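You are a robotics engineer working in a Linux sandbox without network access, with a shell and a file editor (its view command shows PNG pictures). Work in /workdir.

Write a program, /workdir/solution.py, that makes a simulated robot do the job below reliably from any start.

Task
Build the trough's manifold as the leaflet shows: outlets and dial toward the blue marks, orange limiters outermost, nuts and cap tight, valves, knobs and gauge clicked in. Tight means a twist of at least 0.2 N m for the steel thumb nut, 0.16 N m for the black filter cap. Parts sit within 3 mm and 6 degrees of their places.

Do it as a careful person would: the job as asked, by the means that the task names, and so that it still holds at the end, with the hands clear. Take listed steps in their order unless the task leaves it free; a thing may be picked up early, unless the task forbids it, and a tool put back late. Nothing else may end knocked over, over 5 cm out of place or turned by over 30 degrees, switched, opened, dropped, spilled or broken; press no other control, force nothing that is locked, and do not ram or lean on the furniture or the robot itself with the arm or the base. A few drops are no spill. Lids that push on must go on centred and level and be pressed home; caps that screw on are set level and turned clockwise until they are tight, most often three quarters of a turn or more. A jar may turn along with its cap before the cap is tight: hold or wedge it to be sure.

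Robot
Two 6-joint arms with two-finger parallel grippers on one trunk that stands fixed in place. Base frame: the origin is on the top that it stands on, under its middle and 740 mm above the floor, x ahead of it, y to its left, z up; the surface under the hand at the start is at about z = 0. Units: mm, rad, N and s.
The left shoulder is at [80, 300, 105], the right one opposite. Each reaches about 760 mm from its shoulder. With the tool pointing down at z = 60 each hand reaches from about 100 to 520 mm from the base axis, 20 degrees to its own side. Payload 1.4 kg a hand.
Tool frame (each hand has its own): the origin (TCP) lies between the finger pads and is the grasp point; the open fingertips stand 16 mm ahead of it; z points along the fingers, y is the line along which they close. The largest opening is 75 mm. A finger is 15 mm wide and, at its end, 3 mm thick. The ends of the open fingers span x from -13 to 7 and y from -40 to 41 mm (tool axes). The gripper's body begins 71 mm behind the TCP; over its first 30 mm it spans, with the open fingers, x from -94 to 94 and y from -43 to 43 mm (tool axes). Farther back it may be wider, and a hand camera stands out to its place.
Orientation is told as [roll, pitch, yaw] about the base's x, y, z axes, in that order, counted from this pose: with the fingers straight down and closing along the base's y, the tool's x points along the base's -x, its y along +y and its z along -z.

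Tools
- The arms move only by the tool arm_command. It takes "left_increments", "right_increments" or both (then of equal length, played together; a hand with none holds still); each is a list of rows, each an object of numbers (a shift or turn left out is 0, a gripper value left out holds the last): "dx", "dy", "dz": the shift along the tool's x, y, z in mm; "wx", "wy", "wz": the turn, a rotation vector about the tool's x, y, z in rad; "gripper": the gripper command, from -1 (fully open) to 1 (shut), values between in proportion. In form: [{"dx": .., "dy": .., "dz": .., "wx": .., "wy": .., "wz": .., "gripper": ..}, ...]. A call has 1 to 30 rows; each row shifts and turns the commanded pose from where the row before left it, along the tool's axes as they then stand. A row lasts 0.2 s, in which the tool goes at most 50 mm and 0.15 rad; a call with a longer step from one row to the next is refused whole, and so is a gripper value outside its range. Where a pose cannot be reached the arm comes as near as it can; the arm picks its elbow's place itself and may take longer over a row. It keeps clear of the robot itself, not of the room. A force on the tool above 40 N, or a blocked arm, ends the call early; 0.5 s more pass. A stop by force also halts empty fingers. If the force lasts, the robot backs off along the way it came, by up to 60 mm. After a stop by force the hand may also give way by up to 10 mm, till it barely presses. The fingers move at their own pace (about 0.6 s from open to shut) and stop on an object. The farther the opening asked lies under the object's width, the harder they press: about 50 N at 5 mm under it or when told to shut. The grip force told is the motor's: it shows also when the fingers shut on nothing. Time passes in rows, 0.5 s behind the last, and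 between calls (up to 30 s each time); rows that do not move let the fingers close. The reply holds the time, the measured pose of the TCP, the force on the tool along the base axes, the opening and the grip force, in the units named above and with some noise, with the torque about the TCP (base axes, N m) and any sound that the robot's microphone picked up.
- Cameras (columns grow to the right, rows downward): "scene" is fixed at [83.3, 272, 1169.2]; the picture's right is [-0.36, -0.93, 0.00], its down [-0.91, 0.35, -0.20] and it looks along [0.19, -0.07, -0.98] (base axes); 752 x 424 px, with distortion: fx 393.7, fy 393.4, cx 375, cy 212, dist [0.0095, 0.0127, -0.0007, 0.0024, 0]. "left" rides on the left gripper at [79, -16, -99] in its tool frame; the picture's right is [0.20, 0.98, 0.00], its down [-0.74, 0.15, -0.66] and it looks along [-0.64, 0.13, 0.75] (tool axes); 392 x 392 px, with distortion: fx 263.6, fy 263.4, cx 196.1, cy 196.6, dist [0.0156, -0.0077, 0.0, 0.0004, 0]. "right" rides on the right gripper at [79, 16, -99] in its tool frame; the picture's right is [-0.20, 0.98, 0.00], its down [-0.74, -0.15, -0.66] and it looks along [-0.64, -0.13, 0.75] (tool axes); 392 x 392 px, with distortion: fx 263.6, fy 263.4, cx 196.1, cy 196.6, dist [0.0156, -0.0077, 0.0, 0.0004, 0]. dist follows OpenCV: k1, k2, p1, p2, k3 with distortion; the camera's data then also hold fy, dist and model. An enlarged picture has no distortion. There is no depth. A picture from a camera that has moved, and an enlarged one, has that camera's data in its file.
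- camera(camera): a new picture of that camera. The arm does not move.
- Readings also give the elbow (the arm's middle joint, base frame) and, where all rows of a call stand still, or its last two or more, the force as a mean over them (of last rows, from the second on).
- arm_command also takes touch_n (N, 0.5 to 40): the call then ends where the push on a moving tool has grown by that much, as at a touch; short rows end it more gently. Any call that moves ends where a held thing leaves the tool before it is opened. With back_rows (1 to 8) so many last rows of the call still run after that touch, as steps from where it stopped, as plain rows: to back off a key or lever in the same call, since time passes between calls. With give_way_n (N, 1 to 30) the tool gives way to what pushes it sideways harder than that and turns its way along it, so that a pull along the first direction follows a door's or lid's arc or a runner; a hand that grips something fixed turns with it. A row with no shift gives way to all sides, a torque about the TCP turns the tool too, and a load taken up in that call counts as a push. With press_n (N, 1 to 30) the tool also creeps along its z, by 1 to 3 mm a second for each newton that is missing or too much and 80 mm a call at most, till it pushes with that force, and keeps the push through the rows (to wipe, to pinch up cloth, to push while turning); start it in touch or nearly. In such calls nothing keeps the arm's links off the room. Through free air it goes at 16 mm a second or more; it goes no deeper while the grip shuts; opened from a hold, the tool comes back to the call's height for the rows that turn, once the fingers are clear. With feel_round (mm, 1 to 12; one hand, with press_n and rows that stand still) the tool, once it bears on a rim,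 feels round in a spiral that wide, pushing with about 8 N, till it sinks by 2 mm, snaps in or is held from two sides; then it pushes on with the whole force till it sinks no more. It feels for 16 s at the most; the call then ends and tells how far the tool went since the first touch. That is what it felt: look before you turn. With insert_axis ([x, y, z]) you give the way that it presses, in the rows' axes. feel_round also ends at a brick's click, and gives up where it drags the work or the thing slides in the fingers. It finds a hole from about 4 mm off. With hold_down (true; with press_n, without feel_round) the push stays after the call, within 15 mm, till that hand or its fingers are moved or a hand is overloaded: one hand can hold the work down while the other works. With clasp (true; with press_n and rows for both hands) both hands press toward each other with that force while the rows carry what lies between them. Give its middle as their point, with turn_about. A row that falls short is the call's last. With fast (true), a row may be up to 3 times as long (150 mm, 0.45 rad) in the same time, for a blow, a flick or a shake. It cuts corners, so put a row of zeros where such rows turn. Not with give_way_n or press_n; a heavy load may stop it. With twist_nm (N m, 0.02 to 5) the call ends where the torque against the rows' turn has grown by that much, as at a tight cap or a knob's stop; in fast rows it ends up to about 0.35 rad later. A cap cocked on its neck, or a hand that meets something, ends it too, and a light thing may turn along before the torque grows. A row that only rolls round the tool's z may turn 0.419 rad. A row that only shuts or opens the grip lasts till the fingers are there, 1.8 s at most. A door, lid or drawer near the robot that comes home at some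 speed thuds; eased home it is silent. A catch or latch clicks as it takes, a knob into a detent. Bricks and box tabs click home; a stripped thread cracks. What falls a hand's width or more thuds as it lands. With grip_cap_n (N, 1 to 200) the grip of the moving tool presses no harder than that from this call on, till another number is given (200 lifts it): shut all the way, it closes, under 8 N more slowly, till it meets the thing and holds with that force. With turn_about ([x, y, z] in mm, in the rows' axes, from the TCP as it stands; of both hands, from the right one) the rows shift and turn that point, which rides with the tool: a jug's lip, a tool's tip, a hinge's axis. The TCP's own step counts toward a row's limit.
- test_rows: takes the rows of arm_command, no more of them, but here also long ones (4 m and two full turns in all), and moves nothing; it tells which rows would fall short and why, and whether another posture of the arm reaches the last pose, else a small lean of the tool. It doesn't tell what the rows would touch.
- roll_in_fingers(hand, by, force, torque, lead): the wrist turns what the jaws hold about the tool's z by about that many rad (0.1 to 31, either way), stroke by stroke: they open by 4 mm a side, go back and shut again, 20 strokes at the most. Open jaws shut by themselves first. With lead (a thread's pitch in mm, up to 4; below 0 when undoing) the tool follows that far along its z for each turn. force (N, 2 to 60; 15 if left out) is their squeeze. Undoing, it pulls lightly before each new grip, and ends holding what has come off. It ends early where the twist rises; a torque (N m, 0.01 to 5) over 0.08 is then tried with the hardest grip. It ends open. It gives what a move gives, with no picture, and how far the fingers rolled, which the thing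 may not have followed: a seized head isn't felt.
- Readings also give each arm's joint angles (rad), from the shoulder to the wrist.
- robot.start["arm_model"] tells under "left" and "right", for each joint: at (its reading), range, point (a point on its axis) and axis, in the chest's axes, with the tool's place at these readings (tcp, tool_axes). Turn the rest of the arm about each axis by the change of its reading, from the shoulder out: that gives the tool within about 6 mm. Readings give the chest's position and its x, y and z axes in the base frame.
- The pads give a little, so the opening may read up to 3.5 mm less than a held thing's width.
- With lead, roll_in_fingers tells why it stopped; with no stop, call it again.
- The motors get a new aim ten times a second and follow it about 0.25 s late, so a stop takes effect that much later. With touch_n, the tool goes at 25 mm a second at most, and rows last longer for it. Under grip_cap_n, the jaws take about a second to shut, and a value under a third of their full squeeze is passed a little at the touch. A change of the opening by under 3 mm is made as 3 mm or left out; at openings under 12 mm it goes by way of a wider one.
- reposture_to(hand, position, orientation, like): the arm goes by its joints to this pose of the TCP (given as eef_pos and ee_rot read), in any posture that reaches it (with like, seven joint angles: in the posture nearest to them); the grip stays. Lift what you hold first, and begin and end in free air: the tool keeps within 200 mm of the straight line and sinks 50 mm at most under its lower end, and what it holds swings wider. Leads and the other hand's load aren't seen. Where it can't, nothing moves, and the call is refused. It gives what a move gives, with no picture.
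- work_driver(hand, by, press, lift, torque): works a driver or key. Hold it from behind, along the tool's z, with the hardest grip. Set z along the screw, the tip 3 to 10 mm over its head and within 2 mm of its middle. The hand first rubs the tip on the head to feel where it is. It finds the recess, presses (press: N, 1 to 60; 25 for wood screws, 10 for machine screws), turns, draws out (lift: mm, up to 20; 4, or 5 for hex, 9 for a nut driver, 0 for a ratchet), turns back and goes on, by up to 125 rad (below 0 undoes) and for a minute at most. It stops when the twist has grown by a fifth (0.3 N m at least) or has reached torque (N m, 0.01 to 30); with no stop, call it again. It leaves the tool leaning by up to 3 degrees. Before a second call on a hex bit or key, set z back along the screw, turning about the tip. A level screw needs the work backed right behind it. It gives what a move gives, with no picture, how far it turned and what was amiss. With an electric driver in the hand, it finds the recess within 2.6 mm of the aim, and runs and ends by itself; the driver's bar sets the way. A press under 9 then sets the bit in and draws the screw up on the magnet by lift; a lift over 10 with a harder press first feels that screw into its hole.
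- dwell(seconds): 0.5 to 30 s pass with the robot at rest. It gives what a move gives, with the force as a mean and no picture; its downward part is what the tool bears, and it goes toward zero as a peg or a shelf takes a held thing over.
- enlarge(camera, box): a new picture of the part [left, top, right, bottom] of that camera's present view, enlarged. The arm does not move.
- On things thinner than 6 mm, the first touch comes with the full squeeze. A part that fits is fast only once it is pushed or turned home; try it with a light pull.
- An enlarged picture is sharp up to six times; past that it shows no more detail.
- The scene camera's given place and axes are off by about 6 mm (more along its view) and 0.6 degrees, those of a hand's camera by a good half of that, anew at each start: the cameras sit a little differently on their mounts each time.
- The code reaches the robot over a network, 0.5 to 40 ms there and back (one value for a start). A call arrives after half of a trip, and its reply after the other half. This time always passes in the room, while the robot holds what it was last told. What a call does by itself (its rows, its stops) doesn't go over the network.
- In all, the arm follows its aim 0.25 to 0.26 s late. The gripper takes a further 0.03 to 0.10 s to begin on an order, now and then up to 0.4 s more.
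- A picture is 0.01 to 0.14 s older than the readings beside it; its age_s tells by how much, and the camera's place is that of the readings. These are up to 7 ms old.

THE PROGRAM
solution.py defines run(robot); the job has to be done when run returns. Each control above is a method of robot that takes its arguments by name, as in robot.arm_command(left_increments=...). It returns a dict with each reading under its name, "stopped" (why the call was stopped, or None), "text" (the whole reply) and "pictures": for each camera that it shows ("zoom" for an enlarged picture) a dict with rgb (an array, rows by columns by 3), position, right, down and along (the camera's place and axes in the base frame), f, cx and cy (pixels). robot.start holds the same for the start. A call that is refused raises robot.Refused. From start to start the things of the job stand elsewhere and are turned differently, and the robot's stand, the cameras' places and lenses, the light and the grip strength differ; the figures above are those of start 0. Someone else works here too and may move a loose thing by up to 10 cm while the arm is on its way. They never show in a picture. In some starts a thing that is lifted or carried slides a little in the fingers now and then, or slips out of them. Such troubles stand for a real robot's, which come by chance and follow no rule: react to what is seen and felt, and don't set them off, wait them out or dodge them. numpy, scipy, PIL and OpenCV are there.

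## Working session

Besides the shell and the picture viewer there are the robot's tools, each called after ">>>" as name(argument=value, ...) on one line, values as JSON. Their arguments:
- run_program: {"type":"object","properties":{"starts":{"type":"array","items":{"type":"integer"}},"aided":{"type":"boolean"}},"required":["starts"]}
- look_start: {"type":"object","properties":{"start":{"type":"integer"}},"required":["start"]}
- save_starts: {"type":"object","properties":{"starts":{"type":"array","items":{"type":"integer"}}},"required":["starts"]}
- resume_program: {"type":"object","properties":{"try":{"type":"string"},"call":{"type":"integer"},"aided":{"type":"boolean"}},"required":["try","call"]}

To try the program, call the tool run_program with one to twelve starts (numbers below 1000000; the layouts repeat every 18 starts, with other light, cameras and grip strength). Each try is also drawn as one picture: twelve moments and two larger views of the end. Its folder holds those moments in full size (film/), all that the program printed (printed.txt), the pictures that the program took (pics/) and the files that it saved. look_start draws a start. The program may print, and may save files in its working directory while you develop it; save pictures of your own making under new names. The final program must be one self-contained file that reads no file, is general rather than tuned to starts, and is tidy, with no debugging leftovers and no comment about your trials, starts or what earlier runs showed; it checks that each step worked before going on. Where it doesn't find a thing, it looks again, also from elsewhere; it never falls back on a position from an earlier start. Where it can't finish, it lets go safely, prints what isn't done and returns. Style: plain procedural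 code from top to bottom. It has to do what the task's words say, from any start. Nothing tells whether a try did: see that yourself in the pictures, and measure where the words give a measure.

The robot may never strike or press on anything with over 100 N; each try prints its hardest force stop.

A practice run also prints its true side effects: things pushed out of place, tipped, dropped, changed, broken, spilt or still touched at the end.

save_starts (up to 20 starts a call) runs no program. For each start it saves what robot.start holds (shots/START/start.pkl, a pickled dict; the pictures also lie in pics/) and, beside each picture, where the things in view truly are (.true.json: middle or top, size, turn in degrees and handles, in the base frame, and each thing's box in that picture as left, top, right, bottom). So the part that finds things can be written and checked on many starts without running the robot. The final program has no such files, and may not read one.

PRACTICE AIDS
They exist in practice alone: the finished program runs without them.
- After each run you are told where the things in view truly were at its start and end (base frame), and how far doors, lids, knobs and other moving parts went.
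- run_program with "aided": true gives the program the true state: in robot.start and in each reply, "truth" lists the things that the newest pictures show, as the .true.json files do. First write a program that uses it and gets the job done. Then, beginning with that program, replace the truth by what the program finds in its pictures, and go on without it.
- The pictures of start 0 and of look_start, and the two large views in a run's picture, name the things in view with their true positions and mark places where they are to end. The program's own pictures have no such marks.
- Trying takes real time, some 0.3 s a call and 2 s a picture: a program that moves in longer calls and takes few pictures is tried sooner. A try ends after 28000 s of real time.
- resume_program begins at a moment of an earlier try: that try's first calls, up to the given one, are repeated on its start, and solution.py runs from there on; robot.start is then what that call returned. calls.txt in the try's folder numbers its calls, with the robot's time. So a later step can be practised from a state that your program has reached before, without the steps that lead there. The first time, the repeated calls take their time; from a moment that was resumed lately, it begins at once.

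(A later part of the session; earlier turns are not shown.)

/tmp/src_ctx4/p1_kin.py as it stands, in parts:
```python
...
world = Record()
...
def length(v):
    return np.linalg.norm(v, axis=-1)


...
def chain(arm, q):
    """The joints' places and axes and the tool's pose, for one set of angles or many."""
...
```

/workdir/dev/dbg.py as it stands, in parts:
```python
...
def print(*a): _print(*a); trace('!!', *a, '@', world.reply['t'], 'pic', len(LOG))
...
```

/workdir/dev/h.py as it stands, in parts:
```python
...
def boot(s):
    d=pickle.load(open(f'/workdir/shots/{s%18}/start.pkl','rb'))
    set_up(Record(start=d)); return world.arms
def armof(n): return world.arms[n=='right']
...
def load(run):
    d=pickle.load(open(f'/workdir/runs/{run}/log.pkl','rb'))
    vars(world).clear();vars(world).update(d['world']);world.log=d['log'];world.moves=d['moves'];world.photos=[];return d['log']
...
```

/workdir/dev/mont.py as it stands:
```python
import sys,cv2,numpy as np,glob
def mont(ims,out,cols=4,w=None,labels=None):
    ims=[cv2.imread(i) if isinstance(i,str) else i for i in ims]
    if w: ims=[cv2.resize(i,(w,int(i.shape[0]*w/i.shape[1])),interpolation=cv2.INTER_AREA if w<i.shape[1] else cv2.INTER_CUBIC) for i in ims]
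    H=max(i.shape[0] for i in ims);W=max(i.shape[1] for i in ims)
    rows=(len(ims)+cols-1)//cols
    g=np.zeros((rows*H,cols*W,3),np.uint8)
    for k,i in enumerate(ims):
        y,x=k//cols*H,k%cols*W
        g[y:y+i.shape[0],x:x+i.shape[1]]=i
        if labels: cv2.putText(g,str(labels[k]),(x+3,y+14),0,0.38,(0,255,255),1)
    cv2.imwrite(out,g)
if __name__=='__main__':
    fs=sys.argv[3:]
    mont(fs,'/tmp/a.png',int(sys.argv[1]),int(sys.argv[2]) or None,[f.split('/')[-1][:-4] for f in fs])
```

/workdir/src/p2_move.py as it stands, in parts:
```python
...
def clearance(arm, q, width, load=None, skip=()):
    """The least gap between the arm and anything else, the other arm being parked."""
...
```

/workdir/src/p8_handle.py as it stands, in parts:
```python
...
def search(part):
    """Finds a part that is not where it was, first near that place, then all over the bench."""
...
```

```bash
cd /workdir && cat > /tmp/g2.py <<'EOF'
import sys; sys.path.insert(0,'dev')
from h import *
boot(7)
good,bad=pickle.load(open('/tmp/guard.pkl','rb'))
def seg(P,a,b):
    d=b-a; t=np.clip(((P-a)@d)/(d@d),0,1); return length(P-a-t[...,None]*d)
def feats(n,q):
    arm=armof(n); places,_,p,R=chain(arm,q)
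    s=-arm.side
    pts={'tcp':[0,0,0],'cam':[79,16*s,-99],'body':[-44,0,-100],'wr':[-44,0,-166],'fin':[-20,0,-40]}
    out={}
    for k,v in pts.items():
        P=p+R@v
        out[k+'-base']=seg(P,arm.base*1.,arm.base+[0,0,105.])
        out[k+'-up']=seg(P,places[1],places[2])
        out[k+'-fore']=seg(P,places[2],places[3])
        out[k+'-mast']=seg(P,np.zeros(3),np.array([0,0,900.]))
    return out,p
F=[feats(b[0],b[1]) for b in bad]
G=[feats(g[0],g[1])[0] for g in good[::3]]
keys=list(F[0][0])
mins={k:np.sort([g[k] for g in G])[[0,3,20]] for k in keys}
for k in keys: print(k,mins[k].round())
for (f,p),b in zip(F,bad):
    r=sorted(keys,key=lambda k:f[k]-mins[k][1])[:3]
    print(b[0][0],b[1].round(1),p.round(),'clr',clearance(armof(b[0]),b[1],40).round(),[(k,round(f[k])) for k in r])
EOF
python /tmp/g2.py
```

```text
tcp-base [ 97. 107. 117.]
tcp-up [ 91.  91. 101.]
tcp-fore [215. 215. 215.]
tcp-mast [63. 65. 80.]
cam-base [68. 76. 84.]
cam-up [56. 56. 70.]
cam-fore [122. 125. 127.]
cam-mast [ 6. 42. 61.]
body-base [106. 132. 146.]
body-up [ 89. 119. 134.]
body-fore [127. 127. 127.]
body-mast [80. 81. 92.]
wr-base [101. 131. 159.]
wr-up [ 86. 115. 149.]
wr-fore [73. 73. 74.]
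wr-mast [65. 70. 85.]
fin-base [123. 127. 136.]
fin-up [107. 111. 122.]
fin-fore [177. 177. 178.]
fin-mast [72. 74. 88.]
l [-1.2 -1.   2.8  0.8 -0.6 -0.9] [167. 179.  48.] clr 13.0 [('body-up', 112), ('wr-base', 125), ('wr-up', 112)]
l [ 1.1 -1.5  2.3  1.2 -0.2  0.7] [ 44. 413. 214.] clr 6.0 [('wr-fore', 74), ('body-fore', 139), ('fin-fore', 199)]
l [-1.7 -0.1  2.3  1.2  0.3 -0.3] [-22. 176.  56.] clr -8.0 [('wr-fore', 74), ('body-fore', 139), ('fin-fore', 199)]
l [ 1.3 -0.7  2.6  1.  -0.1  0.6] [ 57. 437.  57.] clr -4.0 [('cam-base', 73), ('wr-fore', 74), ('fin-up', 120)]
l [-1.3  0.1  2.2  1.4  0.  -0.3] [ 69. 199.  66.] clr 20.0 [('tcp-base', 102), ('tcp-up', 91), ('wr-fore', 74)]
l [ 2.4 -1.4  2.5  1.2  0.4 -1.9] [ 34. 460. 187.] clr 13.0 [('wr-fore', 74), ('body-base', 138), ('body-fore', 138)]
l [ 1.1 -1.5  2.1  1.3  0.2  0.4] [ 99. 354. 230.] clr 4.0 [('wr-fore', 74), ('body-fore', 140), ('fin-fore', 201)]
l [ 1.  -0.5  2.7  0.4  0.6  0.6] [234. 450.  32.] clr 15.0 [('wr-fore', 74), ('body-fore', 134), ('fin-fore', 197)]
l [ 1.2 -1.6  2.3  1.2  0.4 -1. ] [176. 323. 218.] clr -15.0 [('wr-fore', 74), ('body-fore', 138), ('fin-fore', 195)]
l [ 1.1 -1.4  2.3  1.2 -0.1  0.5] [ 80. 398. 183.] clr -4.0 [('wr-fore', 74), ('fin-base', 135), ('cam-base', 85)]
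l [-1.8 -0.2  2.2  1.2  0.   1.5] [52. 82. 87.] clr 6.0 [('wr-fore', 74), ('body-mast', 92), ('body-fore', 140)]
l [ 1.3 -1.4  2.2  1.3 -0.1  0.2] [ 55. 378. 210.] clr -14.0 [('wr-fore', 74), ('body-fore', 140), ('cam-fore', 140)]
l [ 1.1 -1.4  2.2  1.3  0.4  0.9] [126. 357. 220.] clr 2.0 [('wr-fore', 74), ('body-fore', 137), ('fin-fore', 200)]
l [ 1.2 -1.4  2.4  1.1 -0.1  0.4] [ 67. 419. 198.] clr -6.0 [('wr-fore', 74), ('cam-base', 81), ('body-fore', 140)]
l [ 0.1 -0.3  2.4  1.   0.2  0.2] [225. 297.  55.] clr -0.0 [('wr-fore', 74), ('cam-base', 85), ('cam-up', 64)]
l [ 1.3 -1.4  2.1  1.3 -0.2 -0.8] [ 75. 375. 223.] clr -19.0 [('wr-fore', 74), ('body-fore', 140), ('fin-fore', 201)]
l [-2.1  0.2  2.1  1.1  0.   0.9] [-27. 102.  31.] clr 4.0 [('wr-fore', 74), ('body-fore', 140), ('fin-fore', 202)]
l [-1.8 -0.3  2.2  1.1 -0.5 -1.3] [40. 74. 96.] clr -2.0 [('wr-fore', 74), ('body-mast', 84), ('body-fore', 136)]
l [ 1.1 -1.6  2.3  1.2  0.4 -0.7] [171. 322. 218.] clr -8.0 [('wr-fore', 74), ('body-fore', 137), ('fin-fore', 196)]
l [ 1.  -1.5  2.1  1.4  0.2 -0.7] [130. 302. 235.] clr 30.0 [('wr-fore', 74), ('body-fore', 139), ('fin-fore', 197)]
l [ 1.2 -1.5  2.3  1.1  0.4 -0.6] [177. 345. 227.] clr -8.0 [('wr-fore', 74), ('body-fore', 137), ('fin-fore', 196)]
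l [ 1.1 -1.4  2.1  1.3  0.2 -0.3] [134. 337. 232.] clr 15.0 [('wr-fore', 74), ('body-fore', 140), ('cam-fore', 145)]
l [ 2.2 -1.2  2.3  1.1 -0.1  0.2] [-37. 382. 172.] clr -9.0 [('cam-base', 70), ('wr-fore', 74), ('cam-up', 59)]
l [ 0.5  0.4  2.3  1.3 -0.2 -0.1] [120. 362.  30.] clr -10.0 [('tcp-base', 86), ('fin-base', 126), ('cam-up', 56)]
l [-1.3 -0.1  2.3  0.3  0.4  0.6] [ 93. -26.  45.] clr 4.0 [('wr-fore', 74), ('body-fore', 138), ('body-mast', 101)]
l [-1.3  0.1  2.   0.8  0.5  0.8] [83. -6. 53.] clr 0.0 [('wr-fore', 74), ('body-fore', 136), ('fin-mast', 92)]
l [-1.7 -0.2  2.5  0.9 -0.5  1.1] [156. 148.  39.] clr 21.0 [('wr-fore', 74), ('body-fore', 136), ('fin-fore', 191)]
l [-0.6 -1.   2.4  1.3  0.3  1.1] [143. 218. 109.] clr 11.0 [('fin-up', 102), ('fin-base', 119), ('wr-fore', 74)]
l [-2.  -0.2  1.7  1.3 -0.1  0.5] [ -6.  69. 203.] clr -12.0 [('fin-mast', 74), ('wr-fore', 74), ('tcp-mast', 69)]
l [ 2.  -0.6  2.5  0.9  0.2 -0. ] [ 11. 465.  68.] clr -9.0 [('cam-base', 74), ('wr-fore', 74), ('cam-up', 59)]
l [ 1.1 -1.5  2.3  1.2  0.  -0.8] [141. 370. 202.] clr 16.0 [('wr-fore', 74), ('body-fore', 140), ('fin-base', 148)]
l [ 1.1 -1.5  2.5  1.2  0.7  1.6] [180. 368. 192.] clr 6.0 [('wr-fore', 74), ('body-fore', 131), ('fin-fore', 196)]
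l [-0.8 -0.1  2.5  1.1  0.7 -1.1] [ 38. 119.  65.] clr 37.0 [('wr-fore', 74), ('body-fore', 132), ('fin-fore', 185)]
l [-2.2 -0.7  2.5  1.1 -0.1 -0.4] [ -7. 200.  53.] clr -13.0 [('cam-base', 63), ('cam-up', 54), ('fin-up', 110)]
l [-0.5 -0.6  2.5  0.9  0.5  0.6] [184. 166.  70.] clr -6.0 [('wr-fore', 74), ('cam-base', 82), ('cam-up', 62)]
l [ 0.5 -0.4  2.4  0.9 -0.1  0. ] [204. 402.  53.] clr -4.0 [('wr-fore', 74), ('cam-base', 83), ('cam-up', 64)]
l [ 1.2 -1.4  2.3  1.2  0.1 -1.3] [158. 375. 208.] clr -8.0 [('wr-fore', 74), ('body-fore', 140), ('fin-fore', 200)]
l [-1.  -0.3  2.6  0.9  0.5 -1.8] [61. 98. 33.] clr 13.0 [('wr-fore', 74), ('body-fore', 136), ('fin-fore', 192)]
r [-0.4 -0.8  2.5  1.3 -0.5  1.8] [ 232. -250.  128.] clr 13.0 [('wr-fore', 74), ('body-up', 127), ('body-fore', 136)]
r [-1.  -1.4  2.1  1.4 -0.1  0.2] [ 118. -338.  213.] clr 22.0 [('wr-fore', 74), ('body-fore', 140), ('cam-fore', 140)]
r [ 1.2  0.5  1.7  1.2 -0.4  1.5] [76. 23. 42.] clr 7.0 [('wr-fore', 74), ('body-fore', 138), ('tcp-mast', 80)]
r [-1.6 -0.5  2.5  1.   0.3  1.1] [  35. -449.   37.] clr 18.0 [('wr-fore', 74), ('body-fore', 139), ('body-up', 142)]
r [ 1.5 -0.6  2.5  1.   0.1 -0.5] [ 112. -157.   77.] clr -8.0 [('cam-base', 77), ('wr-fore', 74), ('cam-up', 64)]
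r [-1.9 -0.7  2.7  0.4 -0.3 -0.4] [  17. -522.   52.] clr 27.0 [('wr-fore', 74), ('body-fore', 139), ('fin-fore', 200)]
r [-1.  -0.6  2.5  1.3 -0.5  1.8] [ 233. -352.  110.] clr 21.0 [('wr-fore', 74), ('body-fore', 136), ('fin-fore', 192)]
r [-1.7 -0.5  2.5  1.1 -0.1  0.9] [  96. -444.   65.] clr 39.0 [('wr-fore', 74), ('body-fore', 140), ('fin-up', 130)]
r [-1.  -1.1  2.8  0.8  0.3  0.5] [ 130. -435.   34.] clr 2.0 [('wr-base', 114), ('body-up', 104), ('wr-up', 101)]
r [ 1.5  0.4  1.5  1.3 -0.1  1.6] [ 34.  62. 105.] clr -0.0 [('wr-fore', 74), ('tcp-mast', 70), ('fin-mast', 83)]
r [ 1.4 -0.1  2.4  0.1 -0.4 -0.2] [55. 59. 75.] clr -9.0 [('body-mast', 81), ('wr-fore', 74), ('fin-mast', 78)]
r [-1.5 -1.   2.9  0.9 -0.8  1.9] [ 212. -409.   76.] clr -15.0 [('wr-up', 78), ('wr-base', 94), ('body-up', 86)]
r [-1.1 -1.4  2.1  1.3 -0.1 -0.3] [  89. -356.  239.] clr 17.0 [('wr-fore', 74), ('body-fore', 140), ('cam-fore', 143)]
r [-1.1 -1.5  2.2  1.3 -0.4 -0.8] [ 122. -356.  218.] clr 5.0 [('wr-fore', 74), ('body-fore', 138), ('fin-fore', 201)]
r [ 2.  -0.1  2.1  1.4  0.1 -0. ] [  15. -171.   94.] clr 6.0 [('wr-fore', 74), ('body-fore', 140), ('cam-fore', 139)]
r [-1.2 -1.4  2.3  1.4 -0.2 -1.6] [  81. -401.  192.] clr -6.0 [('wr-fore', 74), ('fin-base', 131), ('fin-up', 122)]
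r [-1.1 -1.6  2.3  1.4  0.5  1.6] [  72. -391.  197.] clr 4.0 [('wr-fore', 74), ('fin-base', 129), ('body-fore', 137)]
r [-1.6 -0.6  2.7  0.3 -0.   0.1] [  68. -543.   45.] clr 28.0 [('wr-fore', 74), ('body-fore', 140), ('fin-fore', 202)]
r [ 1.5 -1.   2.5  0.9  0.3  0.3] [ 110. -139.  116.] clr -11.0 [('cam-base', 72), ('wr-fore', 74), ('cam-up', 57)]
```

```bash
cd /workdir && ls runs/030_start7 runs/030_start7/film | head -40; cat > /tmp/g3.py <<'EOF'
import sys; sys.path.insert(0,'dev')
from h import *
boot(7)
res=pickle.load(open('runs/031_start7/guard.pkl','rb'))
import re
for n,w,r in res:
    if 'body' in r['text']:
        m=re.search(r'row (\d+): the arm would meet.*?short by (\S+) mm and (\S+) rad',r['text'])
        if not m: continue
        k=int(m[1]); q=w[k]
        if q[1]<-1.3: continue
        pl,_,p,R=chain(armof(n),q)
        rows=re.findall(r'\d+',r['text'].split('(')[0])
        print(n[0],k,rows[0],rows[-1],m[2],m[3],q.round(1),'elb',pl[2].round(),'wr',pl[4].round(),'tcp',p.round(),'cam',(p+R@armof(n).mount_p).round())
EOF
python /tmp/g3.py
```

```text
runs/030_start7:
calls.txt
film
film.png
log.pkl
pics
printed.txt
solution.py
trace.txt

runs/030_start7/film:
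00_0s.png
01_45s.png
02_105s.png
03_168s.png
04_270s.png
05_421s.png
06_688s.png
07_851s.png
08_1050s.png
09_1295s.png
10_1599s.png
11_1914s.png
l 23 23 25 5.0 0.0 [-1.2 -1.   2.8  0.8 -0.6 -0.9] elb [-13. 494. 239.] wr [ 90. 220. 196.] tcp [167. 179.  48.] cam [ 41. 193.  67.]
l 25 25 25 7.0 0.052 [-1.7 -0.1  2.3  1.2  0.3 -0.3] elb [ 61. 303. 368.] wr [ 25.  91. 198.] tcp [-22. 176.  56.] cam [-20. 223. 175.]
l 23 23 25 10.0 0.0 [ 1.3 -0.7  2.6  1.  -0.1  0.6] elb [ 24. 154. 306.] wr [ 89. 419. 225.] tcp [ 57. 437.  57.] cam [ 11. 346. 133.]
l 25 25 25 6.0 0.07 [-1.3  0.1  2.2  1.4  0.  -0.3] elb [ 72. 257. 368.] wr [120.  83. 183.] tcp [ 69. 199.  66.] cam [ 33. 194. 189.]
l 25 25 25 4.0 0.0 [ 1.  -0.5  2.7  0.4  0.6  0.6] elb [  4. 208. 336.] wr [147. 442. 180.] tcp [234. 450.  32.] cam [113. 411.  47.]
l 24 24 25 4.0 0.017 [-1.8 -0.2  2.2  1.2  0.   1.5] elb [ 69. 336. 363.] wr [ 10.  92. 254.] tcp [52. 82. 87.] cam [133.  83. 185.]
l 25 25 25 5.0 0.0 [ 0.1 -0.3  2.4  1.   0.2  0.2] elb [ -1. 294. 356.] wr [250. 319. 224.] tcp [225. 297.  55.] cam [134. 304. 145.]
l 24 24 25 8.0 0.035 [-2.1  0.2  2.1  1.1  0.   0.9] elb [ 23. 242. 365.] wr [-90.  64. 187.] tcp [-27. 102.  31.] cam [ 37. 104. 142.]
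l 25 25 25 5.0 0.017 [-1.8 -0.3  2.2  1.1 -0.5 -1.3] elb [ 72. 345. 360.] wr [  4.  93. 263.] tcp [40. 74. 96.] cam [-69. 118. 145.]
l 13 13 25 6.0 0.035 [ 2.2 -1.2  2.3  1.1 -0.1  0.2] elb [196. 117. 195.] wr [ 46. 319. 309.] tcp [-37. 382. 172.] cam [ 46. 285. 172.]
l 25 25 25 8.0 0.087 [ 0.5  0.4  2.3  1.3 -0.2 -0.1] elb [166. 357. 349.] wr [265. 410. 109.] tcp [120. 362.  30.] cam [152. 337. 151.]
l 25 25 25 6.0 0.0 [-1.3 -0.1  2.3  0.3  0.4  0.6] elb [ 59. 307. 368.] wr [118.  43. 201.] tcp [ 93. -26.  45.] cam [136.  92.  71.]
l 23 23 25 6.0 0.0 [-1.3  0.1  2.   0.8  0.5  0.8] elb [ 72. 254. 368.] wr [136.   8. 216.] tcp [83. -6. 53.] cam [148.  92. 103.]
l 25 25 25 15.0 0.105 [-1.7 -0.2  2.5  0.9 -0.5  1.1] elb [ 64. 324. 365.] wr [ 33. 126. 157.] tcp [156. 148.  39.] cam [166. 173. 164.]
l 20 20 25 4.0 0.0 [-0.6 -1.   2.4  1.3  0.3  1.1] elb [-102.  412.  256.] wr [117. 261. 274.] tcp [143. 218. 109.] cam [132. 337. 156.]
l 15 15 25 10.0 0.0 [-2.  -0.2  1.7  1.3 -0.1  0.5] elb [ 79. 340. 361.] wr [-35. 101. 369.] tcp [ -6.  69. 203.] cam [ 48. 162. 272.]
l 24 24 25 12.0 0.0 [ 2.  -0.6  2.5  0.9  0.2 -0. ] elb [115. 190. 327.] wr [ -8. 438. 237.] tcp [ 11. 465.  68.] cam [ 60. 368. 135.]
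l 24 24 25 9.0 0.087 [-0.8 -0.1  2.5  1.1  0.7 -1.1] elb [ 51. 310. 367.] wr [174. 171. 156.] tcp [ 38. 119.  65.] cam [ 54. 107. 191.]
l 25 25 25 6.0 0.0 [-2.2 -0.7  2.5  1.1 -0.1 -0.4] elb [148. 413. 312.] wr [-17. 202. 224.] tcp [ -7. 200.  53.] cam [  1. 303. 128.]
l 22 22 25 10.0 0.0 [-0.5 -0.6  2.5  0.9  0.5  0.6] elb [-51. 360. 325.] wr [193. 228. 230.] tcp [184. 166.  70.] cam [138. 278. 110.]
l 24 24 25 8.0 0.0 [ 0.5 -0.4  2.4  0.9 -0.1  0. ] elb [ -6. 264. 351.] wr [223. 389. 224.] tcp [204. 402.  53.] cam [131. 333. 132.]
l 24 24 25 10.0 0.0 [-1.  -0.3  2.6  0.9  0.5 -1.8] elb [ 28. 346. 358.] wr [153. 169. 161.] tcp [61. 98. 33.] cam [ 72.  54. 153.]
r 15 15 25 9.0 0.0 [-0.4 -0.8  2.5  1.3 -0.5  1.8] elb [ -90. -228.  292.] wr [ 148. -343.  247.] tcp [ 232. -250.  128.] cam [ 250. -245.  255.]
r 25 25 25 9.0 0.035 [ 1.2  0.5  1.7  1.2 -0.4  1.5] elb [ 109. -173.  342.] wr [185.  25. 175.] tcp [76. 23. 42.] cam [ 57.  80. 155.]
r 24 24 25 4.0 0.0 [-1.6 -0.5  2.5  1.   0.3  1.1] elb [  69. -190.  335.] wr [  49. -446.  209.] tcp [  35. -449.   37.] cam [ 142. -429.  105.]
r 25 25 25 8.0 0.0 [ 1.5 -0.6  2.5  1.   0.1 -0.5] elb [  46. -439.  315.] wr [  73. -165.  244.] tcp [ 112. -157.   77.] cam [ 110. -263.  149.]
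r 24 24 25 5.0 0.0 [-1.9 -0.7  2.7  0.4 -0.3 -0.4] elb [ 115. -150.  299.] wr [  12. -431.  198.] tcp [  17. -522.   52.] cam [  18. -395.   61.]
r 16 16 25 5.0 0.0 [-1.  -0.6  2.5  1.3 -0.5  1.8] elb [ -10. -194.  324.] wr [ 130. -406.  237.] tcp [ 233. -352.  110.] cam [ 265. -365.  233.]
r 20 20 25 5.0 0.0 [-1.7 -0.5  2.5  1.1 -0.1  0.9] elb [  75. -189.  334.] wr [  40. -445.  227.] tcp [  96. -444.   65.] cam [ 161. -405.  167.]
r 25 25 25 8.0 0.0 [-1.  -1.1  2.8  0.8  0.3  0.5] elb [ -64. -120.  218.] wr [ 104. -364.  188.] tcp [ 130. -435.   34.] cam [ 138. -311.   62.]
r 20 20 25 10.0 0.035 [ 1.5  0.4  1.5  1.3 -0.1  1.6] elb [  71. -184.  351.] wr [ 93.  63. 266.] tcp [ 34.  62. 105.] cam [-33.  93. 209.]
r 25 25 25 10.0 0.0 [ 1.4 -0.1  2.4  0.1 -0.4 -0.2] elb [  58. -314.  367.] wr [ 98. -33. 214.] tcp [55. 59. 75.] cam [ 75. -67.  80.]
r 25 25 25 5.0 0.0 [-1.5 -1.   2.9  0.9 -0.8  1.9] elb [  50. -105.  258.] wr [  64. -377.  158.] tcp [ 212. -409.   76.] cam [ 193. -409.  203.]
r 20 20 25 6.0 0.052 [ 2.  -0.1  2.1  1.4  0.1 -0. ] elb [  68. -316.  366.] wr [ -36. -108.  246.] tcp [  15. -171.   94.] cam [  19. -232.  207.]
r 22 22 25 5.0 0.0 [-1.6 -0.6  2.7  0.3 -0.   0.1] elb [  62. -167.  320.] wr [  58. -460.  195.] tcp [  68. -543.   45.] cam [  87. -418.   64.]
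r 16 16 25 6.0 0.0 [ 1.5 -1.   2.5  0.9  0.3  0.3] elb [  45. -495.  257.] wr [  67. -206.  269.] tcp [ 110. -139.  116.] cam [  34. -240.  136.]
```

```bash
cd /workdir && grep CHECKPOINT runs/030_start7/trace.txt; python dev/tr.py 030_start7 | cut -c1-1500; cat /tmp/plan.py; ls /tmp/w*.pkl
```

```text
=== CHECKPOINT 00pipe t 181.2 cpu 77
=== CHECKPOINT 01nut t 228.2 cpu 79
=== CHECKPOINT 02nut t 536.9 cpu 82
=== CHECKPOINT 03filter t 855.9 cpu 89
=== CHECKPOINT 04cap t 894.7 cpu 90
=== CHECKPOINT 05limiter t 1084.3 cpu 93
=== CHECKPOINT 06limiter t 1128.7 cpu 95
=== CHECKPOINT 07limiter t 1158.8 cpu 96
=== CHECKPOINT 08limiter t 1227.2 cpu 99
=== CHECKPOINT 09valve t 1264.0 cpu 100
=== CHECKPOINT 10valve t 1329.2 cpu 102
=== CHECKPOINT 11valve t 1388.6 cpu 105
=== CHECKPOINT 12valve t 1442.2 cpu 107
=== CHECKPOINT 13knob t 1584.5 cpu 120
=== CHECKPOINT 14knob t 1678.4 cpu 126
=== CHECKPOINT 15knob t 1726.0 cpu 128
=== CHECKPOINT 16knob t 1775.0 cpu 131
=== CHECKPOINT 17gauge t 1832.6 cpu 134
=== CHECKPOINT 18end t 1911.4 cpu 139

== 00pipe 181.2 pipe left 2.3 final [432.7 25.3 -0.] 0 0 181.2; #183see pipe [0.6 -3. -1.8] 0.71 0.67 55; ~ down [0.2 -0.4 0.5]; g24.0 #184h[1.6,-0.8,0.2]5,0.77 h #186s[2.9,2.1,3.1]0.66,37 ~ h #188s[-0.6,-2.1,-0.7]0.9,56 ~ entry [3.7 10.3]; depth [20.5 24.7]; #189s[-0.5,-1.4,-2.7]0.83,41 #190lug [-2.3 1.3 3.1] 0.72 41; #191s[-0.9,-0.8,-2.0]0.88,40 #192lug [-0.7 0.9 0.7] 0.75 62; 
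== 01nut 228.2 nut left 3.0 final [375.9 124.9 7.2] 22 55 228.2; #193see nut [-0.5 1.4 -1.5] 0.73 0.66 117; ~ down [0.6 -2.7 1.1]; g23.2 #194h[1.0,-2.6,-1.1]14,0.67 h #196s[-0.5,-2.1,3.7]0.77,37 ~ h #198s[-0.4,2.1,-1.0]0.84,53 ~ entry [1.9]; h s ~ h s entry [5.8]; depth [13.3]; s #204see nut [-0.2 -1.2 0.9] 0.66 0.98 109; stands [0.2 -0.8 3.] 14.5 1.4 1.0; screw nut left 41; #205s[-0.6,-1.6,-0.0]0.78,87 #206see nut [-0.2 0.6 -3.4] 0.77 0.91 134; stands [0.1 0.6 -4.] 10.5 0.5 0.3; ~ down [-0.5 0.3 -0.1]; g23.6 g23.8 g23.8 g23.8 g23.2 g23.6 g23.8 g23.8 g23.6 g23.6 g23.7 T41/47 T13/19 T41/45 #207s[-1.2,0.9,1.6]0.76,66 #208see nut [0.1 -1.5 0.] 0.75 0.81 127; stands [-0.5 -0.9 2.1] 6.4 0.7 0.5; !! Setback: the nut is not tight @ 511.9 pic 209; screw nut left 41; s #210see nut [-0. 0.6 -1.7] 0.76 0.91 130; stands [0.1 0.6 -2.] 4.4 0.6 0.1; ~ down [0.2 0.2 1.]; g23.7 T33/39 T19/24 T45/45 s #212see nut [-0. 0.5 0.2] 0.72 0.83 126; stands [0.2 0.3 -0.5] 3.8 0.7 0.8; 
== 02nut 536.9 nut left 2.1 final [409.8 378.3 7.] 11 65 536.9; #213see nut [-2.9 -2.9 -1.3] 0.72 0.94 77; ~ down [-0. 0.3 0.3]; g23.8 h h #216s[-4.3,-0.4,-1.4]0.68,58 ~ h #218s[0.5,0.5,-0.0]0.59,58 entry [4.8]; depth [11.4]; #219s[-3.3,1.1,-1.6]0.54,26 !! Setback: the board is not where it had been @ 568.9 pic 220; #222board [280.8 7.4 12.] [999.9 -15.5 0.] 0.8367041661763945; screw nut right 41; #228s[0.1,0.2,2.1]0.81,96 #229see nut [1.3 0.5 -2.6] 0.78 0.88 137; stands [0.3 0.2 -0.2] 11.3 0.6 -0.0; ~ down [0.1 -0.8 -0.5]; g23.6 g23.7 g23.8 g23.7 g23.2 g23.6 g23.8 g23.8 g23.2 g23.6 g23.7 T36/63 T18/38 T39/56 #230s[-1.7,2.3,2.5]0.86,92 #231see nut [1.5 -0.7 -1.9] 0.78 0.89 119; stands [0.3 -0.5 0.9] 5.7 0.4 -0.4; 
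== 03filter 855.9 filter left 2.1 final [541.9 254.2 0.] 0 0 855.9; #232see filter [-0.2 -2.9 -4.2] 0.84 0.76 97; ~ ~ down [-0.3 -0.7 0.5]; g18.1 #233h[-2.6,0.5,0.1]27,0.9 h #235s[0.1,-0.7,1.7]0.69,134 ~ h s ~ entry [8.3]; depth [18.4]; #238s[-1.2,-0.9,1.5]0.69,108 #239see filter [-0.6 0.2 0.5] 0.78 0.78 78; stands [-0.2 0.3 -0.6] 25.4 0.5 0.3; 
== 04cap 894.7 cap left 3.0 final [241.7 434.6 0.] 0 0 894.7; #240see cap [-1.3 0.1 1.] 0.92 0.93 157; ~ down [1.2 -1.6 1.3]; g36.0 #241h[-0.4,-1.6,-0.3]12,0.89 h #243s[-1.0,-0.5,1.5]0.68,121 ~ h s ~ entry [1.8]; h s ~ h s ~ ~ entry [1.9]; h s ~ h s ~ entry [5.2]; #254s[-0.8,-0.4,1.5]0.75,76 #255see cap [0.5 0.7 -0.8] 0.92 1.0 159; stands [0. 0.6 0.4] 49.1 0.6 0.1; screw cap left 41; s #257see cap [0.3 0.7 -0.7] 0.89 0.99 156; stands [0.3 0.7 -0.7] 48.4 0.4 0.3; ~ down [0.4 0.1 0.6]; g35.7 g36.0 g36.3 g36.1 g36.0 T22/27 g35.7 T32/35 T14/15 T27/29 s #259see cap [0.2 0.8 0.3] 0.87 0.99 151; stands [0.5 0.5 -0.6] 43.4 0.7 0.1; 
== 05limiter 1084.3 limiter right 3.0 final [230.9 -232.8 0.] 0 0 1084.3; #260see limiter [0.7 -0.9 -0.1] 0.91 0.62 135; ~ ~ ~ down [-0.9 0.5 0.1]; g14.2 h h #263s[4.3,2.6,0.4]0.8,218 ~ h s ~ entry [4.]; #266s[4.6,1.8,0.4]0.87,217 #267see limiter [-1.4 0.3 -1.5] 0.75 0.19 76; stands [-0.7 -0.3 0.7] 26.7 0.8 -0.5; #268s[3.9,3.0,2.0]0.82,176 #269see limiter [-0.7 0.1 -0.5] 0.89 0.4 102; stands [-0.7 0.1 -0.6] 25.4 1.9 -0.3; 
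== 06limiter 1128.7 limiter right 3.0 final [280.3 -354.9 0.] 0 0 1128.7; #270see limiter [0. -2.1 -0.6] 0.92 0.85 138; ~ down [0.7 0.8 -0.1]; g14.4 h h #273s[-0.3,2.3,0.7]0.83,252 ~ h s entry [4.4]; #276s[0.2,1.5,1.0]0.81,235 #277see limiter [1. -0.2 -1.8] 0.74 0.31 67; stands [0.3 -0. 0.] 26.0 0.5 -0.3; 
== 07limiter 1158.8 limiter right 3.0 final [114.1 -71.1 0.] 0 0 1158.8; #278see limiter [2.4 2.9 1.2] 0.91 0.83 139; ~ down [-0.3 -0.5 0.1]; g0.1 !! Setback: the fingers missed the limiter @ 1169.5 pic 279; limiter right 3.0 final [116.5 -68.2 1.2] 0 0 1171.8; #279see limiter [-2. 1.5 0.3] 0.05 0.0 8; !! Setback: the limiter is not where it had been @ 1174.2 pic 280; #285found limiter [47.4 -62.9 0.] 0; limiter left 2.3 final [47.4 -62.9 0.] 10 10 1183.8; #286see limiter [1.7 -0.6 2.7] 0.93 0.81 147; ~ ~ down [-0.9 0.1 0.6]; g14.2 #287h[-0.9,0.0,-1.3]5,0.93 h #289s[1.5,-1.3,0.7]0.84,203 ~ h #291s[-1.5,-0.2,0.6]0.83,153 ~ ~ entry [3.7]; #292s[0.4,-1.7,1.4]0.85,217 #293see limiter [0.2 -0. -1.5] 0.75 0.5 87; stands [0.2 -0.1 -1.4] 24.6 0.8 0.3; 
== 08limiter 1227.2 limiter right 2.3 final [51.8 -168.1 0.] 0 0 1227.2; #294see limiter [2.8 3.7 2.4] 0.93 0.75 143; ~ down [-0.2 -0.5 -0.2]; g14.4 #295h[-0.4,-1.2,1.7]15,0.86 h #297s[-0.3,1.4,1.9]0.76,200 ~ h s ~ entry [4.4]; #300s[-1.0,1.7,2.5]0.74,204 #301see limiter [1.2 -0.1 -3.4] 0.78 0.24 66; stands [0.4 0.1 -1.2] 24.8 0.4 -0.2; #302s[0.1,1.9,1.1]0.79,159 #303see limiter [-0.7 0.4 -1.6] 0.88 0.66 109; stands [-0.7 0.4 -1.3] 24.7 0.3 0.2; 
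== 09valve 1264.0 valve right 3.0 final [498. -402.2 11.8] 39 50 1264.0; #304see valve [-3.7 -2.2 -4.8] 0.82 0.68 152; ~ ~ down [0.7 0.6 0.9]; g22.3 h h #307s[0.7,4.3,1.9]0.82,158 ~ h s ~ entry [5.3]; #310s[1.2,3.3,1.6]0.81,107 #311see valve [-0.3 0.1 1.6] 0.86 0.76 191; stands [-0.2 0.1 1.1] 47.1 0.7 -0.2; #312s[2.6,-0.6,0.8]0.76,157 #313see valve [0. 0. 0.2] 0.82 0.76 169; stands [0. -0. 0.1] 47.2 1.1 0.4; ~ down [-0.3 -0.1 -0.5]; g22.3 heard: snap; pressed 20 True 0.4; #314s[2.7,0.1,1.4]0.79,139 #315see valve [0.1 0.2 -1.2] 0.85 0.76 175; stands [-0. 0.1 -1.5] 45.6 1.1 0.2; 
== 10valve 1329.2 valve right 3.0 final [472.4 -255.6 11.7] 29 60 1329.2; #316see valve [1.7 -0.8 -0.3] 0.7 0.97 105; ~ down [0.1 0.5 0.2]; g22.3 h h #319s[-2.0,-0.5,-2.9]0.74,135 ~ h s ~ entry [5.9]; #322s[-1.4,-1.1,-2.6]0.73,101 #323see valve [1.5 -0.2 0.] 0.7 0.65 93; stands [0.2 -0.4 0.6] 46.6 0.7 0.3; #324s[1.2,3.1,0.9]0.73,182 #325see valve [-0. -0.3 -0.] 0.84 0.79 170; stands [-0.1 -0.1 0.3] 46.9 0.7 0.1; ~ down [0.4 -0.3 0.5]; g22.3 heard: snap; pressed 20 True 0.5; #326s[0.8,3.4,1.6]0.74,173 #327see valve [-0. -0.1 -1.8] 0.84 0.79 174; stands [-0. -0. -1.7] 45.2 0.8 -0.0; 
== 11valve 1388.6 valve right 2.7 final [434.6 -208.6 11.7] 24 65 1388.6; #328see valve [-2.4 0.2 -2.7] 0.78 0.81 126; ~ down [2. -0.1 1.4]; g22.3 h h #331s[-0.3,4.2,1.7]0.86,98 ~ h s entry [3.2]; #334s[0.7,3.5,1.1]0.69,73 #335see valve [-0.3 0.2 1.5] 0.89 0.81 194; stands [-0.1 0.2 0.9] 46.9 0.4 0.2; #336s[0.8,2.4,0.6]0.72,195 #337see valve [0.2 -0.2 -0.3] 0.84 0.81 169; stands [0. -0.1 0.3] 47.2 0.7 0.1; ~ down [-0.5 -1. 0.5]; g22.3 heard: snap; pressed 20 True 0.5; #338s[0.3,2.4,1.4]0.71,199 #339see valve [-0. -0.1 -1.8] 0.85 0.77 177; stands [-0.1 -0.1 -1.7] 45.5 0.7 -0.1; 
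== 12valve 1442.2 valve right 2.2 final [138.4 -209.7 11.8] 19 70 1442.2; #340see valve [0.5 3.6 2.5] 0.77 0.81 122; ~ ~ ~ ~ down [-1.5 5.5 -12.1]; g0.0 !! Setback: the fingers missed the valve @ 1458.1 pic 341; valve left 2.5 final [138.9 -206.1 14.3] 27 65 1460.8; #341see valve [5.1 3.6 -0.5] 0.75 0.75 122; ~ down [0.7 0.5 -1.2]; g22.3 h !! Setback: no free way for the left arm @ 1477.9 pic 343; h ~ valve right 2.6 final [143.7 -203.5 13.8] 20 70 1490.1; #344see valve [0. 0. 0.] 0.0 0.0 0; !! Setback: the valve is not where it had been @ 1498.0 pic 345; #357found valve [146.6 -205.1 12.] 90; valve right 2.6 final [146.6 -205.1 12.] 15 75 1519.3; #358see valve [0.8 3. 4.1] 0.72 0.92 110; ~ ~ ~ down [-0.8 -0.8 0.7]; g22.3 h h #361s[2.3,-2.2,-2.7]0.54,125 ~ h #363s[-0.3,0.2,-0.6]0.54,106 ~ entry [5.6]; #364s[1.7,-2.4,-4.0]0.53,36 #365see valve [1. 2.4 0.4] 0.69 0.79 74; stands [0.6 0. 0.9] 46.9 0.5 0.0; #366s[-0.0,4.4,3.2]0.68,128 #367see valve [0.2 -0.5 -2.2] 0.83 0.85 168; stands [0.1 -0.1 -1.4] 45.5 0.7 -0.3; ~ down [-0.3 0.2 1.1]; g22.3 heard: snap; pressed 25 True 0.5; #368s[0.4,3.8,3.1]0.75,142 #369see valve [0.1 -0.4 -1.7] 0.84 0.83 171; stands [0. -0.1 -1.] 44.5 0.7 -0.0; 
== 13knob 1584.5 knob left 2.8 final [177.9 -7.9 0.] 0 0 1584.5; #370see knob [1.9 -0.5 2.7] 0.94 0.94 200; ~ down [0.3 0. -0.1]; g33.8 h h #373s[1.6,-1.0,1.5]0.77,120 ~ h s ~ entry [2.1]; h s ~ h s entry [2.5]; h s ~ h s entry [2.7]; h s ~ h s ~ entry [1.4]; h s ~ h s ~ entry [4.7]; depth [7.9]; #392s[1.0,-1.5,1.5]0.75,106 #393see knob [0.3 0.5 -0.4] 0.92 1.0 203; stands [0.1 0.1 0.7] 73.7 0.6 0.2; #394s[0.7,-2.2,1.7]0.8,111 #395see knob [0.3 0.6 -1.1] 0.92 1.0 203; stands [0.1 0.1 0.] 73.7 0.5 0.4; ~ down [0. -0.1 -0.4]; g33.8 heard: snap; pressed 14 True 0.4; #396s[0.6,-1.9,1.6]0.78,111 #397see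 knob [0.3 0.3 -2.3] 0.91 1.0 203; stands [0.2 0. -1.6] 72.1 0.5 0.3; 
== 14knob 1678.4 knob right 3.0 final [416.3 -382.2 0.] 0 0 1678.4; #398see knob [-0.7 -2.6 -1.9] 0.89 0.88 191; ~ down [-0.3 1.7 0.4]; g33.6 #399h[-0.2,1.4,0.1]13,0.93 h #401s[0.9,4.2,1.5]0.79,178 ~ h s entry [7.]; depth [8.1]; #404s[0.6,4.5,0.8]0.77,173 #405see knob [-0.1 -0.3 0.1] 0.86 0.91 192; stands [-0.2 -0.1 0.5] 73.5 1.0 -0.3; #406s[2.2,3.8,1.3]0.79,175 #407see knob [-0. -0.5 -0.7] 0.85 0.91 189; stands [-0.2 -0.2 0.1] 73.6 0.8 0.1; ~ down [0.8 -0.1 0.3]; g33.6 heard: snap; pressed 14 True 0.5; #408s[1.2,3.9,1.1]0.82,185 #409see knob [-0. -0.4 -1.9] 0.87 0.95 194; stands [-0.1 -0.1 -1.4] 72.2 0.9 -0.1; 
== 15knob 1726.0 knob right 2.7 final [208.5 -395.8 0.] 0 0 1726.0; #410see knob [-0.4 -0.9 1.9] 0.92 0.92 199; ~ down [1.5 0.6 1.1]; g33.6 h h #413s[0.9,4.1,1.2]0.75,160 ~ h s ~ entry [3.8]; depth [3.8]; #416s[0.9,4.2,1.2]0.73,164 #417see knob [-0.2 -0.7 -0.3] 0.86 0.92 190; stands [-0.4 -0.2 0.7] 73.7 1.0 -0.2; #418s[2.1,3.4,1.7]0.73,162 #419see knob [-0.3 -0.7 -1.] 0.87 0.92 192; stands [-0.4 -0.2 0.1] 73.8 0.8 0.1; ~ down [0.2 0.7 0.7]; g33.4 heard: snap; pressed 14 True 0.4; #420s[1.4,4.1,1.5]0.74,163 #421see knob [0.1 -0.4 -2.3] 0.86 0.92 190; stands [-0. -0.1 -1.7] 72.1 1.0 -0.1; 
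== 16knob 1775.0 knob right 1.6 final [570.7 -258. 0.] 30 30 1775.0; #422see knob [3.6 -1.4 -4.5] 0.94 1.0 183; ~ down [-1.1 -1.1 2.2]; g33.8 #423h[-0.2,-1.2,-0.6]12,0.94 h #425s[0.6,3.0,1.7]0.75,134 ~ h s ~ ~ entry [5.2]; depth [9.8]; #428s[1.9,2.2,2.4]0.73,90 #429see knob [-0.4 -0.3 -0.9] 0.92 1.0 188; stands [-0.3 -0.2 0.1] 73.1 0.7 0.1; #430s[0.6,4.7,2.0]0.78,105 #431see knob [-0.1 -0.7 -1.2] 0.9 0.95 199; stands [-0.2 -0.2 -0.1] 73.0 0.7 -0.2; ~ down [0.2 0.5 0.9]; g33.6 heard: snap; pressed 14 True 0.3; #432s[0.9,4.5,2.1]0.78,107 #433see knob [0.1 -0.5 -2.2] 0.9 0.92 191; stands [0.1 -0.1 -1.4] 71.6 0.7 -0.1; 
== 17gauge 1832.6 gauge left 2.1 final [64.5 109. 11.6] 36 55 1832.6; #434see gauge [3.4 -2.8 6.4] 0.86 0.96 159; ~ down [1.2 -0.4 1.5]; g38.7 h h #437s[1.7,3.2,-2.1]0.52,133 ~ h #439s[-0.3,-1.1,0.1]0.57,112 ~ entry [7.6]; #440s[0.8,0.2,-2.0]0.46,43 #441see gauge [-0.2 1.1 0.1] 0.77 0.86 116; stands [-0.5 0.2 -0.5] 45.5 0.6 -110.3; #442s[1.5,-0.4,-1.0]0.83,181 #443see gauge [-0.2 0.1 0.1] 0.76 0.56 127; stands [-0.2 0.1 0.1] 45.6 1.2 -110.6; dial 0.73 0.99; #445s[1.1,-1.7,1.7]0.86,117 #446see gauge [1.1 0.8 -1.6] 0.62 0.63 80; stands [0.9 0.1 0.3] 45.9 1.2 -110.9; gauge left 1.2 40 -1.21 -1.212 -1.206; ~ down [0.7 1.2 1.2]; g38.9 heard: snap; pressed 20 True 0.4; #447s[-0.7,-0.8,2.7]0.89,139 #448see gauge [2.3 0.8 -4.] 0.68 0.56 92; stands [0.5 0.7 -0.1] 45.7 1.6 179.5; #449s[-0.7,-0.8,2.3]0.88,127 #450see gauge [1.1 -0.5 -4.] 0.66 0.58 84; stands [0.2 -0.5 -2.4] 43.4 1.7 179.4; dial 0.6 0.98; 
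== 18end 1911.4 !! BUILT @ 1911.4 pic 452;
exec(open('/workdir/dev/h.py').read())
def desc(m):
    R=m.start[1]@m.grip.R;R2=m.goal[1]@m.grip.R
    return f"{m.arm.name[0]}{m.merit:.1f}/{np.degrees(np.arccos(-R[2,2])):.0f}>{np.degrees(np.arccos(-R2[2,2])):.0f}"
def do(part,goals,out):
    t0=time.time();txt=part.kind[:3]+':'
    for k in range(3):
        m=direct_move(part,goals)
        if not m or m.merit<1.6:
            r=relay_move(part,goals,2.0)
            if r and (not m or r.merit>m.merit+0.3):
                txt+=desc(r)+'+';note_rest(part,*r.goal);continue
        break
    if m: txt+=desc(m);part.p,part.R=m.goal
    else: txt+='NONE'+str(part.p.round());part.p,part.R=goals.p[0],goals.R[0]
    part.placed=True;out.append(txt+(f'[{time.time()-t0:.0f}s]' if time.time()-t0>2 else ''))
def nxt(kind,colour=None): return [p for p in world.parts if p.kind==kind and not p.placed and colour in(None,p.colour)][0]
for s in map(int,sys.argv[1:]):
    vars(world).update(pickle.load(open(f'/tmp/w{s}.pkl','rb')));out=[];B=world.board
    do(world.pipe,only(B.p,B.R),out)
    for y in LUG_Y: do(nxt('nut'),spun(on_board(0,y,10),B.R),out)
    do(nxt('filter'),spun(on_board(0,FILTER_Y,30),B.R),out);do(nxt('cap'),spun(on_board(0,FILTER_Y,43),B.R),out)
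    for y,c in zip(OUTLET_Y,'orange green green orange'.split()): p=nxt('limiter',c);do(p,spun(on_board(0,y,47.5),B.R),out);p.p=on_board(0,y,26)
    for y in OUTLET_Y: do(nxt('valve'),spun(on_board(0,y,46),B.R),out)
    for y in OUTLET_Y: do(nxt('knob'),spun(on_board(0,y,72),B.R),out)
    hs=[spun(on_board(x,y+h,HOLDER_TOP-9-BOARD_TOP),B.R) for (x,y),_,holes in HOLDERS for h in holes]
    g=nxt('gauge');do(g,Record(**{k:np.concatenate([getattr(h,k) for h in hs]) for k in('p','R','cost')}),out)
    do(g,only(on_board(0,GAUGE_Y,45),B.R@rot(2,np.pi)),out)
    print(s,' '.join(out))
/tmp/w0.pkl
/tmp/w10.pkl
/tmp/w11.pkl
/tmp/w17.pkl
/tmp/w5.pkl
/tmp/w7.pkl
```

```bash
cd /workdir && cat > /tmp/g4.py <<'EOF'
import sys; sys.path.insert(0,'dev')
from h import *
for run in ('030_start7','030_start0'):
    load(run)
    for i,m in enumerate(world.moves):
        if 'reach' in m['text'] or m['stopped']:
            ls=[l for l in m['text'].split('\n') if 'reach' in l or 'stop' in l]
            print(run,m['t'],m['stopped'],ls,[k for k in m if 'reach' in k], [((a-r)*1000).round() for a,r in zip(m['aims'],m['reads']) if a is not None])
    # largest aim-read differences
    d=np.array([[abs(a-r) for a,r in zip(m['aims'],m['reads'])] for m in world.moves if m['aims'][0] is not None]).reshape(-1,6)
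    print(np.percentile(d,[50,90,99,99.5],axis=0).round(3))
print(world.moves[500]['text'])
EOF
python /tmp/g4.py | cut -c1-600
```

```text
030_start7 852.4 None ["right hand out of reach, approached as far as the arm can: row 1 (row 1: the arm can't take that pose from this posture; short by 0.0 mm and 0.07 rad)"] ['right hand out of reach, approached as far as the arm can'] [array([  3.,  11., -14.,   7.,   1.,  12.]), array([-18.,  -8.,  24.,  -4.,   1.,  56.])]
030_start7 1448.6 None ["right hand out of reach, approached as far as the arm can: row 3 (row 3: the arm would meet the robot's body; short by 6.0 mm and 0.017 rad)"] ['right hand out of reach, approached as far as the arm can'] [array([-15.,   1.,  -0.,   7.,  -8., -14.]), array([-10., -16.,  35., -42.,  13., -12.])]
030_start7 1449.5 None ["right hand out of reach, approached as far as the arm can: row 2 (row 2: the arm would meet the robot's body; short by 4.0 mm and 0.017 rad)"] ['right hand out of reach, approached as far as the arm can'] [array([-17.,   1.,  -0.,   7., -10., -15.]), array([-15., -17.,  36., -43.,   4., -22.])]
030_start7 1450.2 None ["right hand out of reach, approached as far as the arm can: row 1 (row 1: the arm would meet the robot's body; short by 4.0 mm and 0.017 rad)"] ['right hand out of reach, approached as far as the arm can'] [array([-17.,   1.,  -0.,   7., -10., -15.]), array([-10., -14.,  31., -36.,   4.,  -9.])]
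030_start7 1451.2 None ["right hand out of reach, approached as far as the arm can: row 2 (row 2: the arm would meet the robot's body; short by 4.0 mm and 0.017 rad)"] ['right hand out of reach, approached as far as the arm can'] [array([-15.,   1.,  -0.,   7.,  -8., -14.]), array([-10., -15.,  30., -32.,  -1.,  -8.])]
030_start7 1451.9 None ["right hand out of reach, approached as far as the arm can: row 1 (row 1: the arm would meet the robot's body; short by 4.0 mm and 0.0 rad)"] ['right hand out of reach, approached as far as the arm can'] [array([-15.,   1.,  -0.,   7.,  -8., -14.]), array([-11., -17.,  29., -32.,  -1., -10.])]
030_start7 1452.8 None ["right hand out of reach, approached as far as the arm can: row 2 (row 2: the arm would meet the robot's body; short by 4.0 mm and 0.017 rad)"] ['right hand out of reach, approached as far as the arm can'] [array([-15.,   1.,  -1.,   7.,  -8., -14.]), array([-13., -17.,  29., -31.,  -3., -15.])]
030_start7 1453.5 None ["right hand out of reach, approached as far as the arm can: row 1 (row 1: the arm would meet the robot's body; short by 3.0 mm and 0.017 rad)"] ['right hand out of reach, approached as far as the arm can'] [array([-15.,   1.,  -1.,   7.,  -8., -14.]), array([-13., -15.,  27., -31.,  -3., -14.])]
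030_start7 1454.4 None ["right hand out of reach, approached as far as the arm can: row 2 (row 2: the arm would meet the robot's body; short by 4.0 mm and 0.017 rad)"] ['right hand out of reach, approached as far as the arm can'] [array([-15.,   1.,  -1.,   7.,  -8., -14.]), array([-18., -18.,  27., -29.,  -6., -19.])]
030_start7 1455.2 None ["right hand out of reach, approached as far as the arm can: row 1 (row 1: the arm would meet the robot's body; short by 4.0 mm and 0.035 rad)"] ['right hand out of reach, approached as far as the arm can'] [array([-15.,   1.,  -1.,   7.,  -8., -14.]), array([ -6., 131.,   8.,  -9.,  -2.,  -6.])]
030_start7 1455.9 None ["right hand out of reach, approached as far as the arm can: row 1 (row 1: the arm would meet the robot's body; short by 4.0 mm and 0.017 rad)"] ['right hand out of reach, approached as far as the arm can'] [array([-15.,   1.,  -1.,   7.,  -8., -14.]), array([ -3., 246.,   5.,  -6.,  -1.,  -4.])]
030_start7 1456.6 None ["right hand out of reach, approached as far as the arm can: row 1 (row 1: the arm would meet the robot's body; short by 5.0 mm and 0.035 rad)"] ['right hand out of reach, approached as far as the arm can'] [array([-15.,   1.,  -1.,   7.,  -8., -14.]), array([ -3., 354.,   5.,  -6.,  -1.,  -4.])]
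030_start7 1462.6 None ['right hand out of reach, approached as far as the arm can: row 6 (row 6: joint 4 at its end (1 is at the shoulder); short by 4.0 mm and 0.017 rad)'] ['right hand out of reach, approached as far as the arm can'] [array([-15.,   1.,  -1.,   7.,  -8., -14.]), array([ 509.,   33., -256., -141.,  622.,  -23.])]
030_start7 1497.0 None ['right hand out of reach, approached as far as the arm can: row 10 (row 10: joint 6 at its end (1 is at the shoulder); short by 3.0 mm and 0.017 rad)'] ['right hand out of reach, approached as far as the arm can'] [array([ 1., -5.,  6., 15.,  3.,  2.]), array([  53.,   15.,  224.,  300.,  428., -105.])]
030_start7 1498.8 None ['right hand out of reach, approached as far as the arm can: row 1 (row 1: joint 6 at its end (1 is at the shoulder); short by 8.0 mm and 0.035 rad)'] ['right hand out of reach, approached as far as the arm can'] [array([ 3., -4.,  6., 15.,  4.,  3.]), array([  13., -188.,   -1.,   13.,   18.,   -0.])]
[[0.01 0.01 0.01 0.01 0.01 0.01]
 [0.03 0.02 0.02 0.02 0.03 0.03]
 [0.51 0.17 0.25 0.14 0.62 1.54]
 [0.51 0.19 0.25 0.14 0.62 1.54]]
030_start0 826.6 None ["left hand out of reach, approached as far as the arm can: row 1 (row 1: the arm can't take that pose from this posture; short by 0.0 mm and 0.052 rad)"] ['left hand out of reach, approached as far as the arm can'] [array([-15.,   7.,  25., -33.,  -2.,  38.]), array([ 3., -8., 10., -1.,  2.,  0.])]
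[[0.   0.01 0.01 0.   0.   0.  ]
 [0.01 0.02 0.02 0.02 0.01 0.01]
 [0.14 0.17 0.23 0.04 0.02 1.57]
 [0.14 0.17 0.27 0.07 0.02 1.58]]
t: 1091.6
left_eef_pos: [327.2, 275.7, 125.1]
left_ee_rot: [0.019, 0.005, 0.093]
left_contact_force: [-0.4, 0.4, -1.1]
left_mean force: [0.12, -0.26, -1.13]
left_ft_torque: [-0.01, -0.07, -0.01]
left_grip_width: 25.6
left_grip_force: 0.0
left_joint angles: [0.075, 0.157, 0.0, 1.656, 1.337, 1.588, 0.168]
left_elbow: [121.1, 294.9, 366.0]
right_eef_pos: [214.6, -289.3, 278.3]
right_ee_rot: [0.11, -0.771, -0.079]
right_contact_force: [0.2, 0.1, 0.6]
right_mean force: [-0.12, 0.12, 0.09]
right_ft_torque: [0.03, 0.0, 0.01]
right_grip_width: 0.0
right_grip_force: 38.8
right_joint angles: [-0.012, -0.742, 0.0, 1.754, 1.353, 1.506, 0.047]
right_elbow: [-97.9, -297.9, 300.1]
chest position: [0.1, -0.2, 105.0]
chest axes: [[1.0, 0.0, 0.0], [0.0, 1.0, 0.0], [0.0, 0.0, 1.0]]
```

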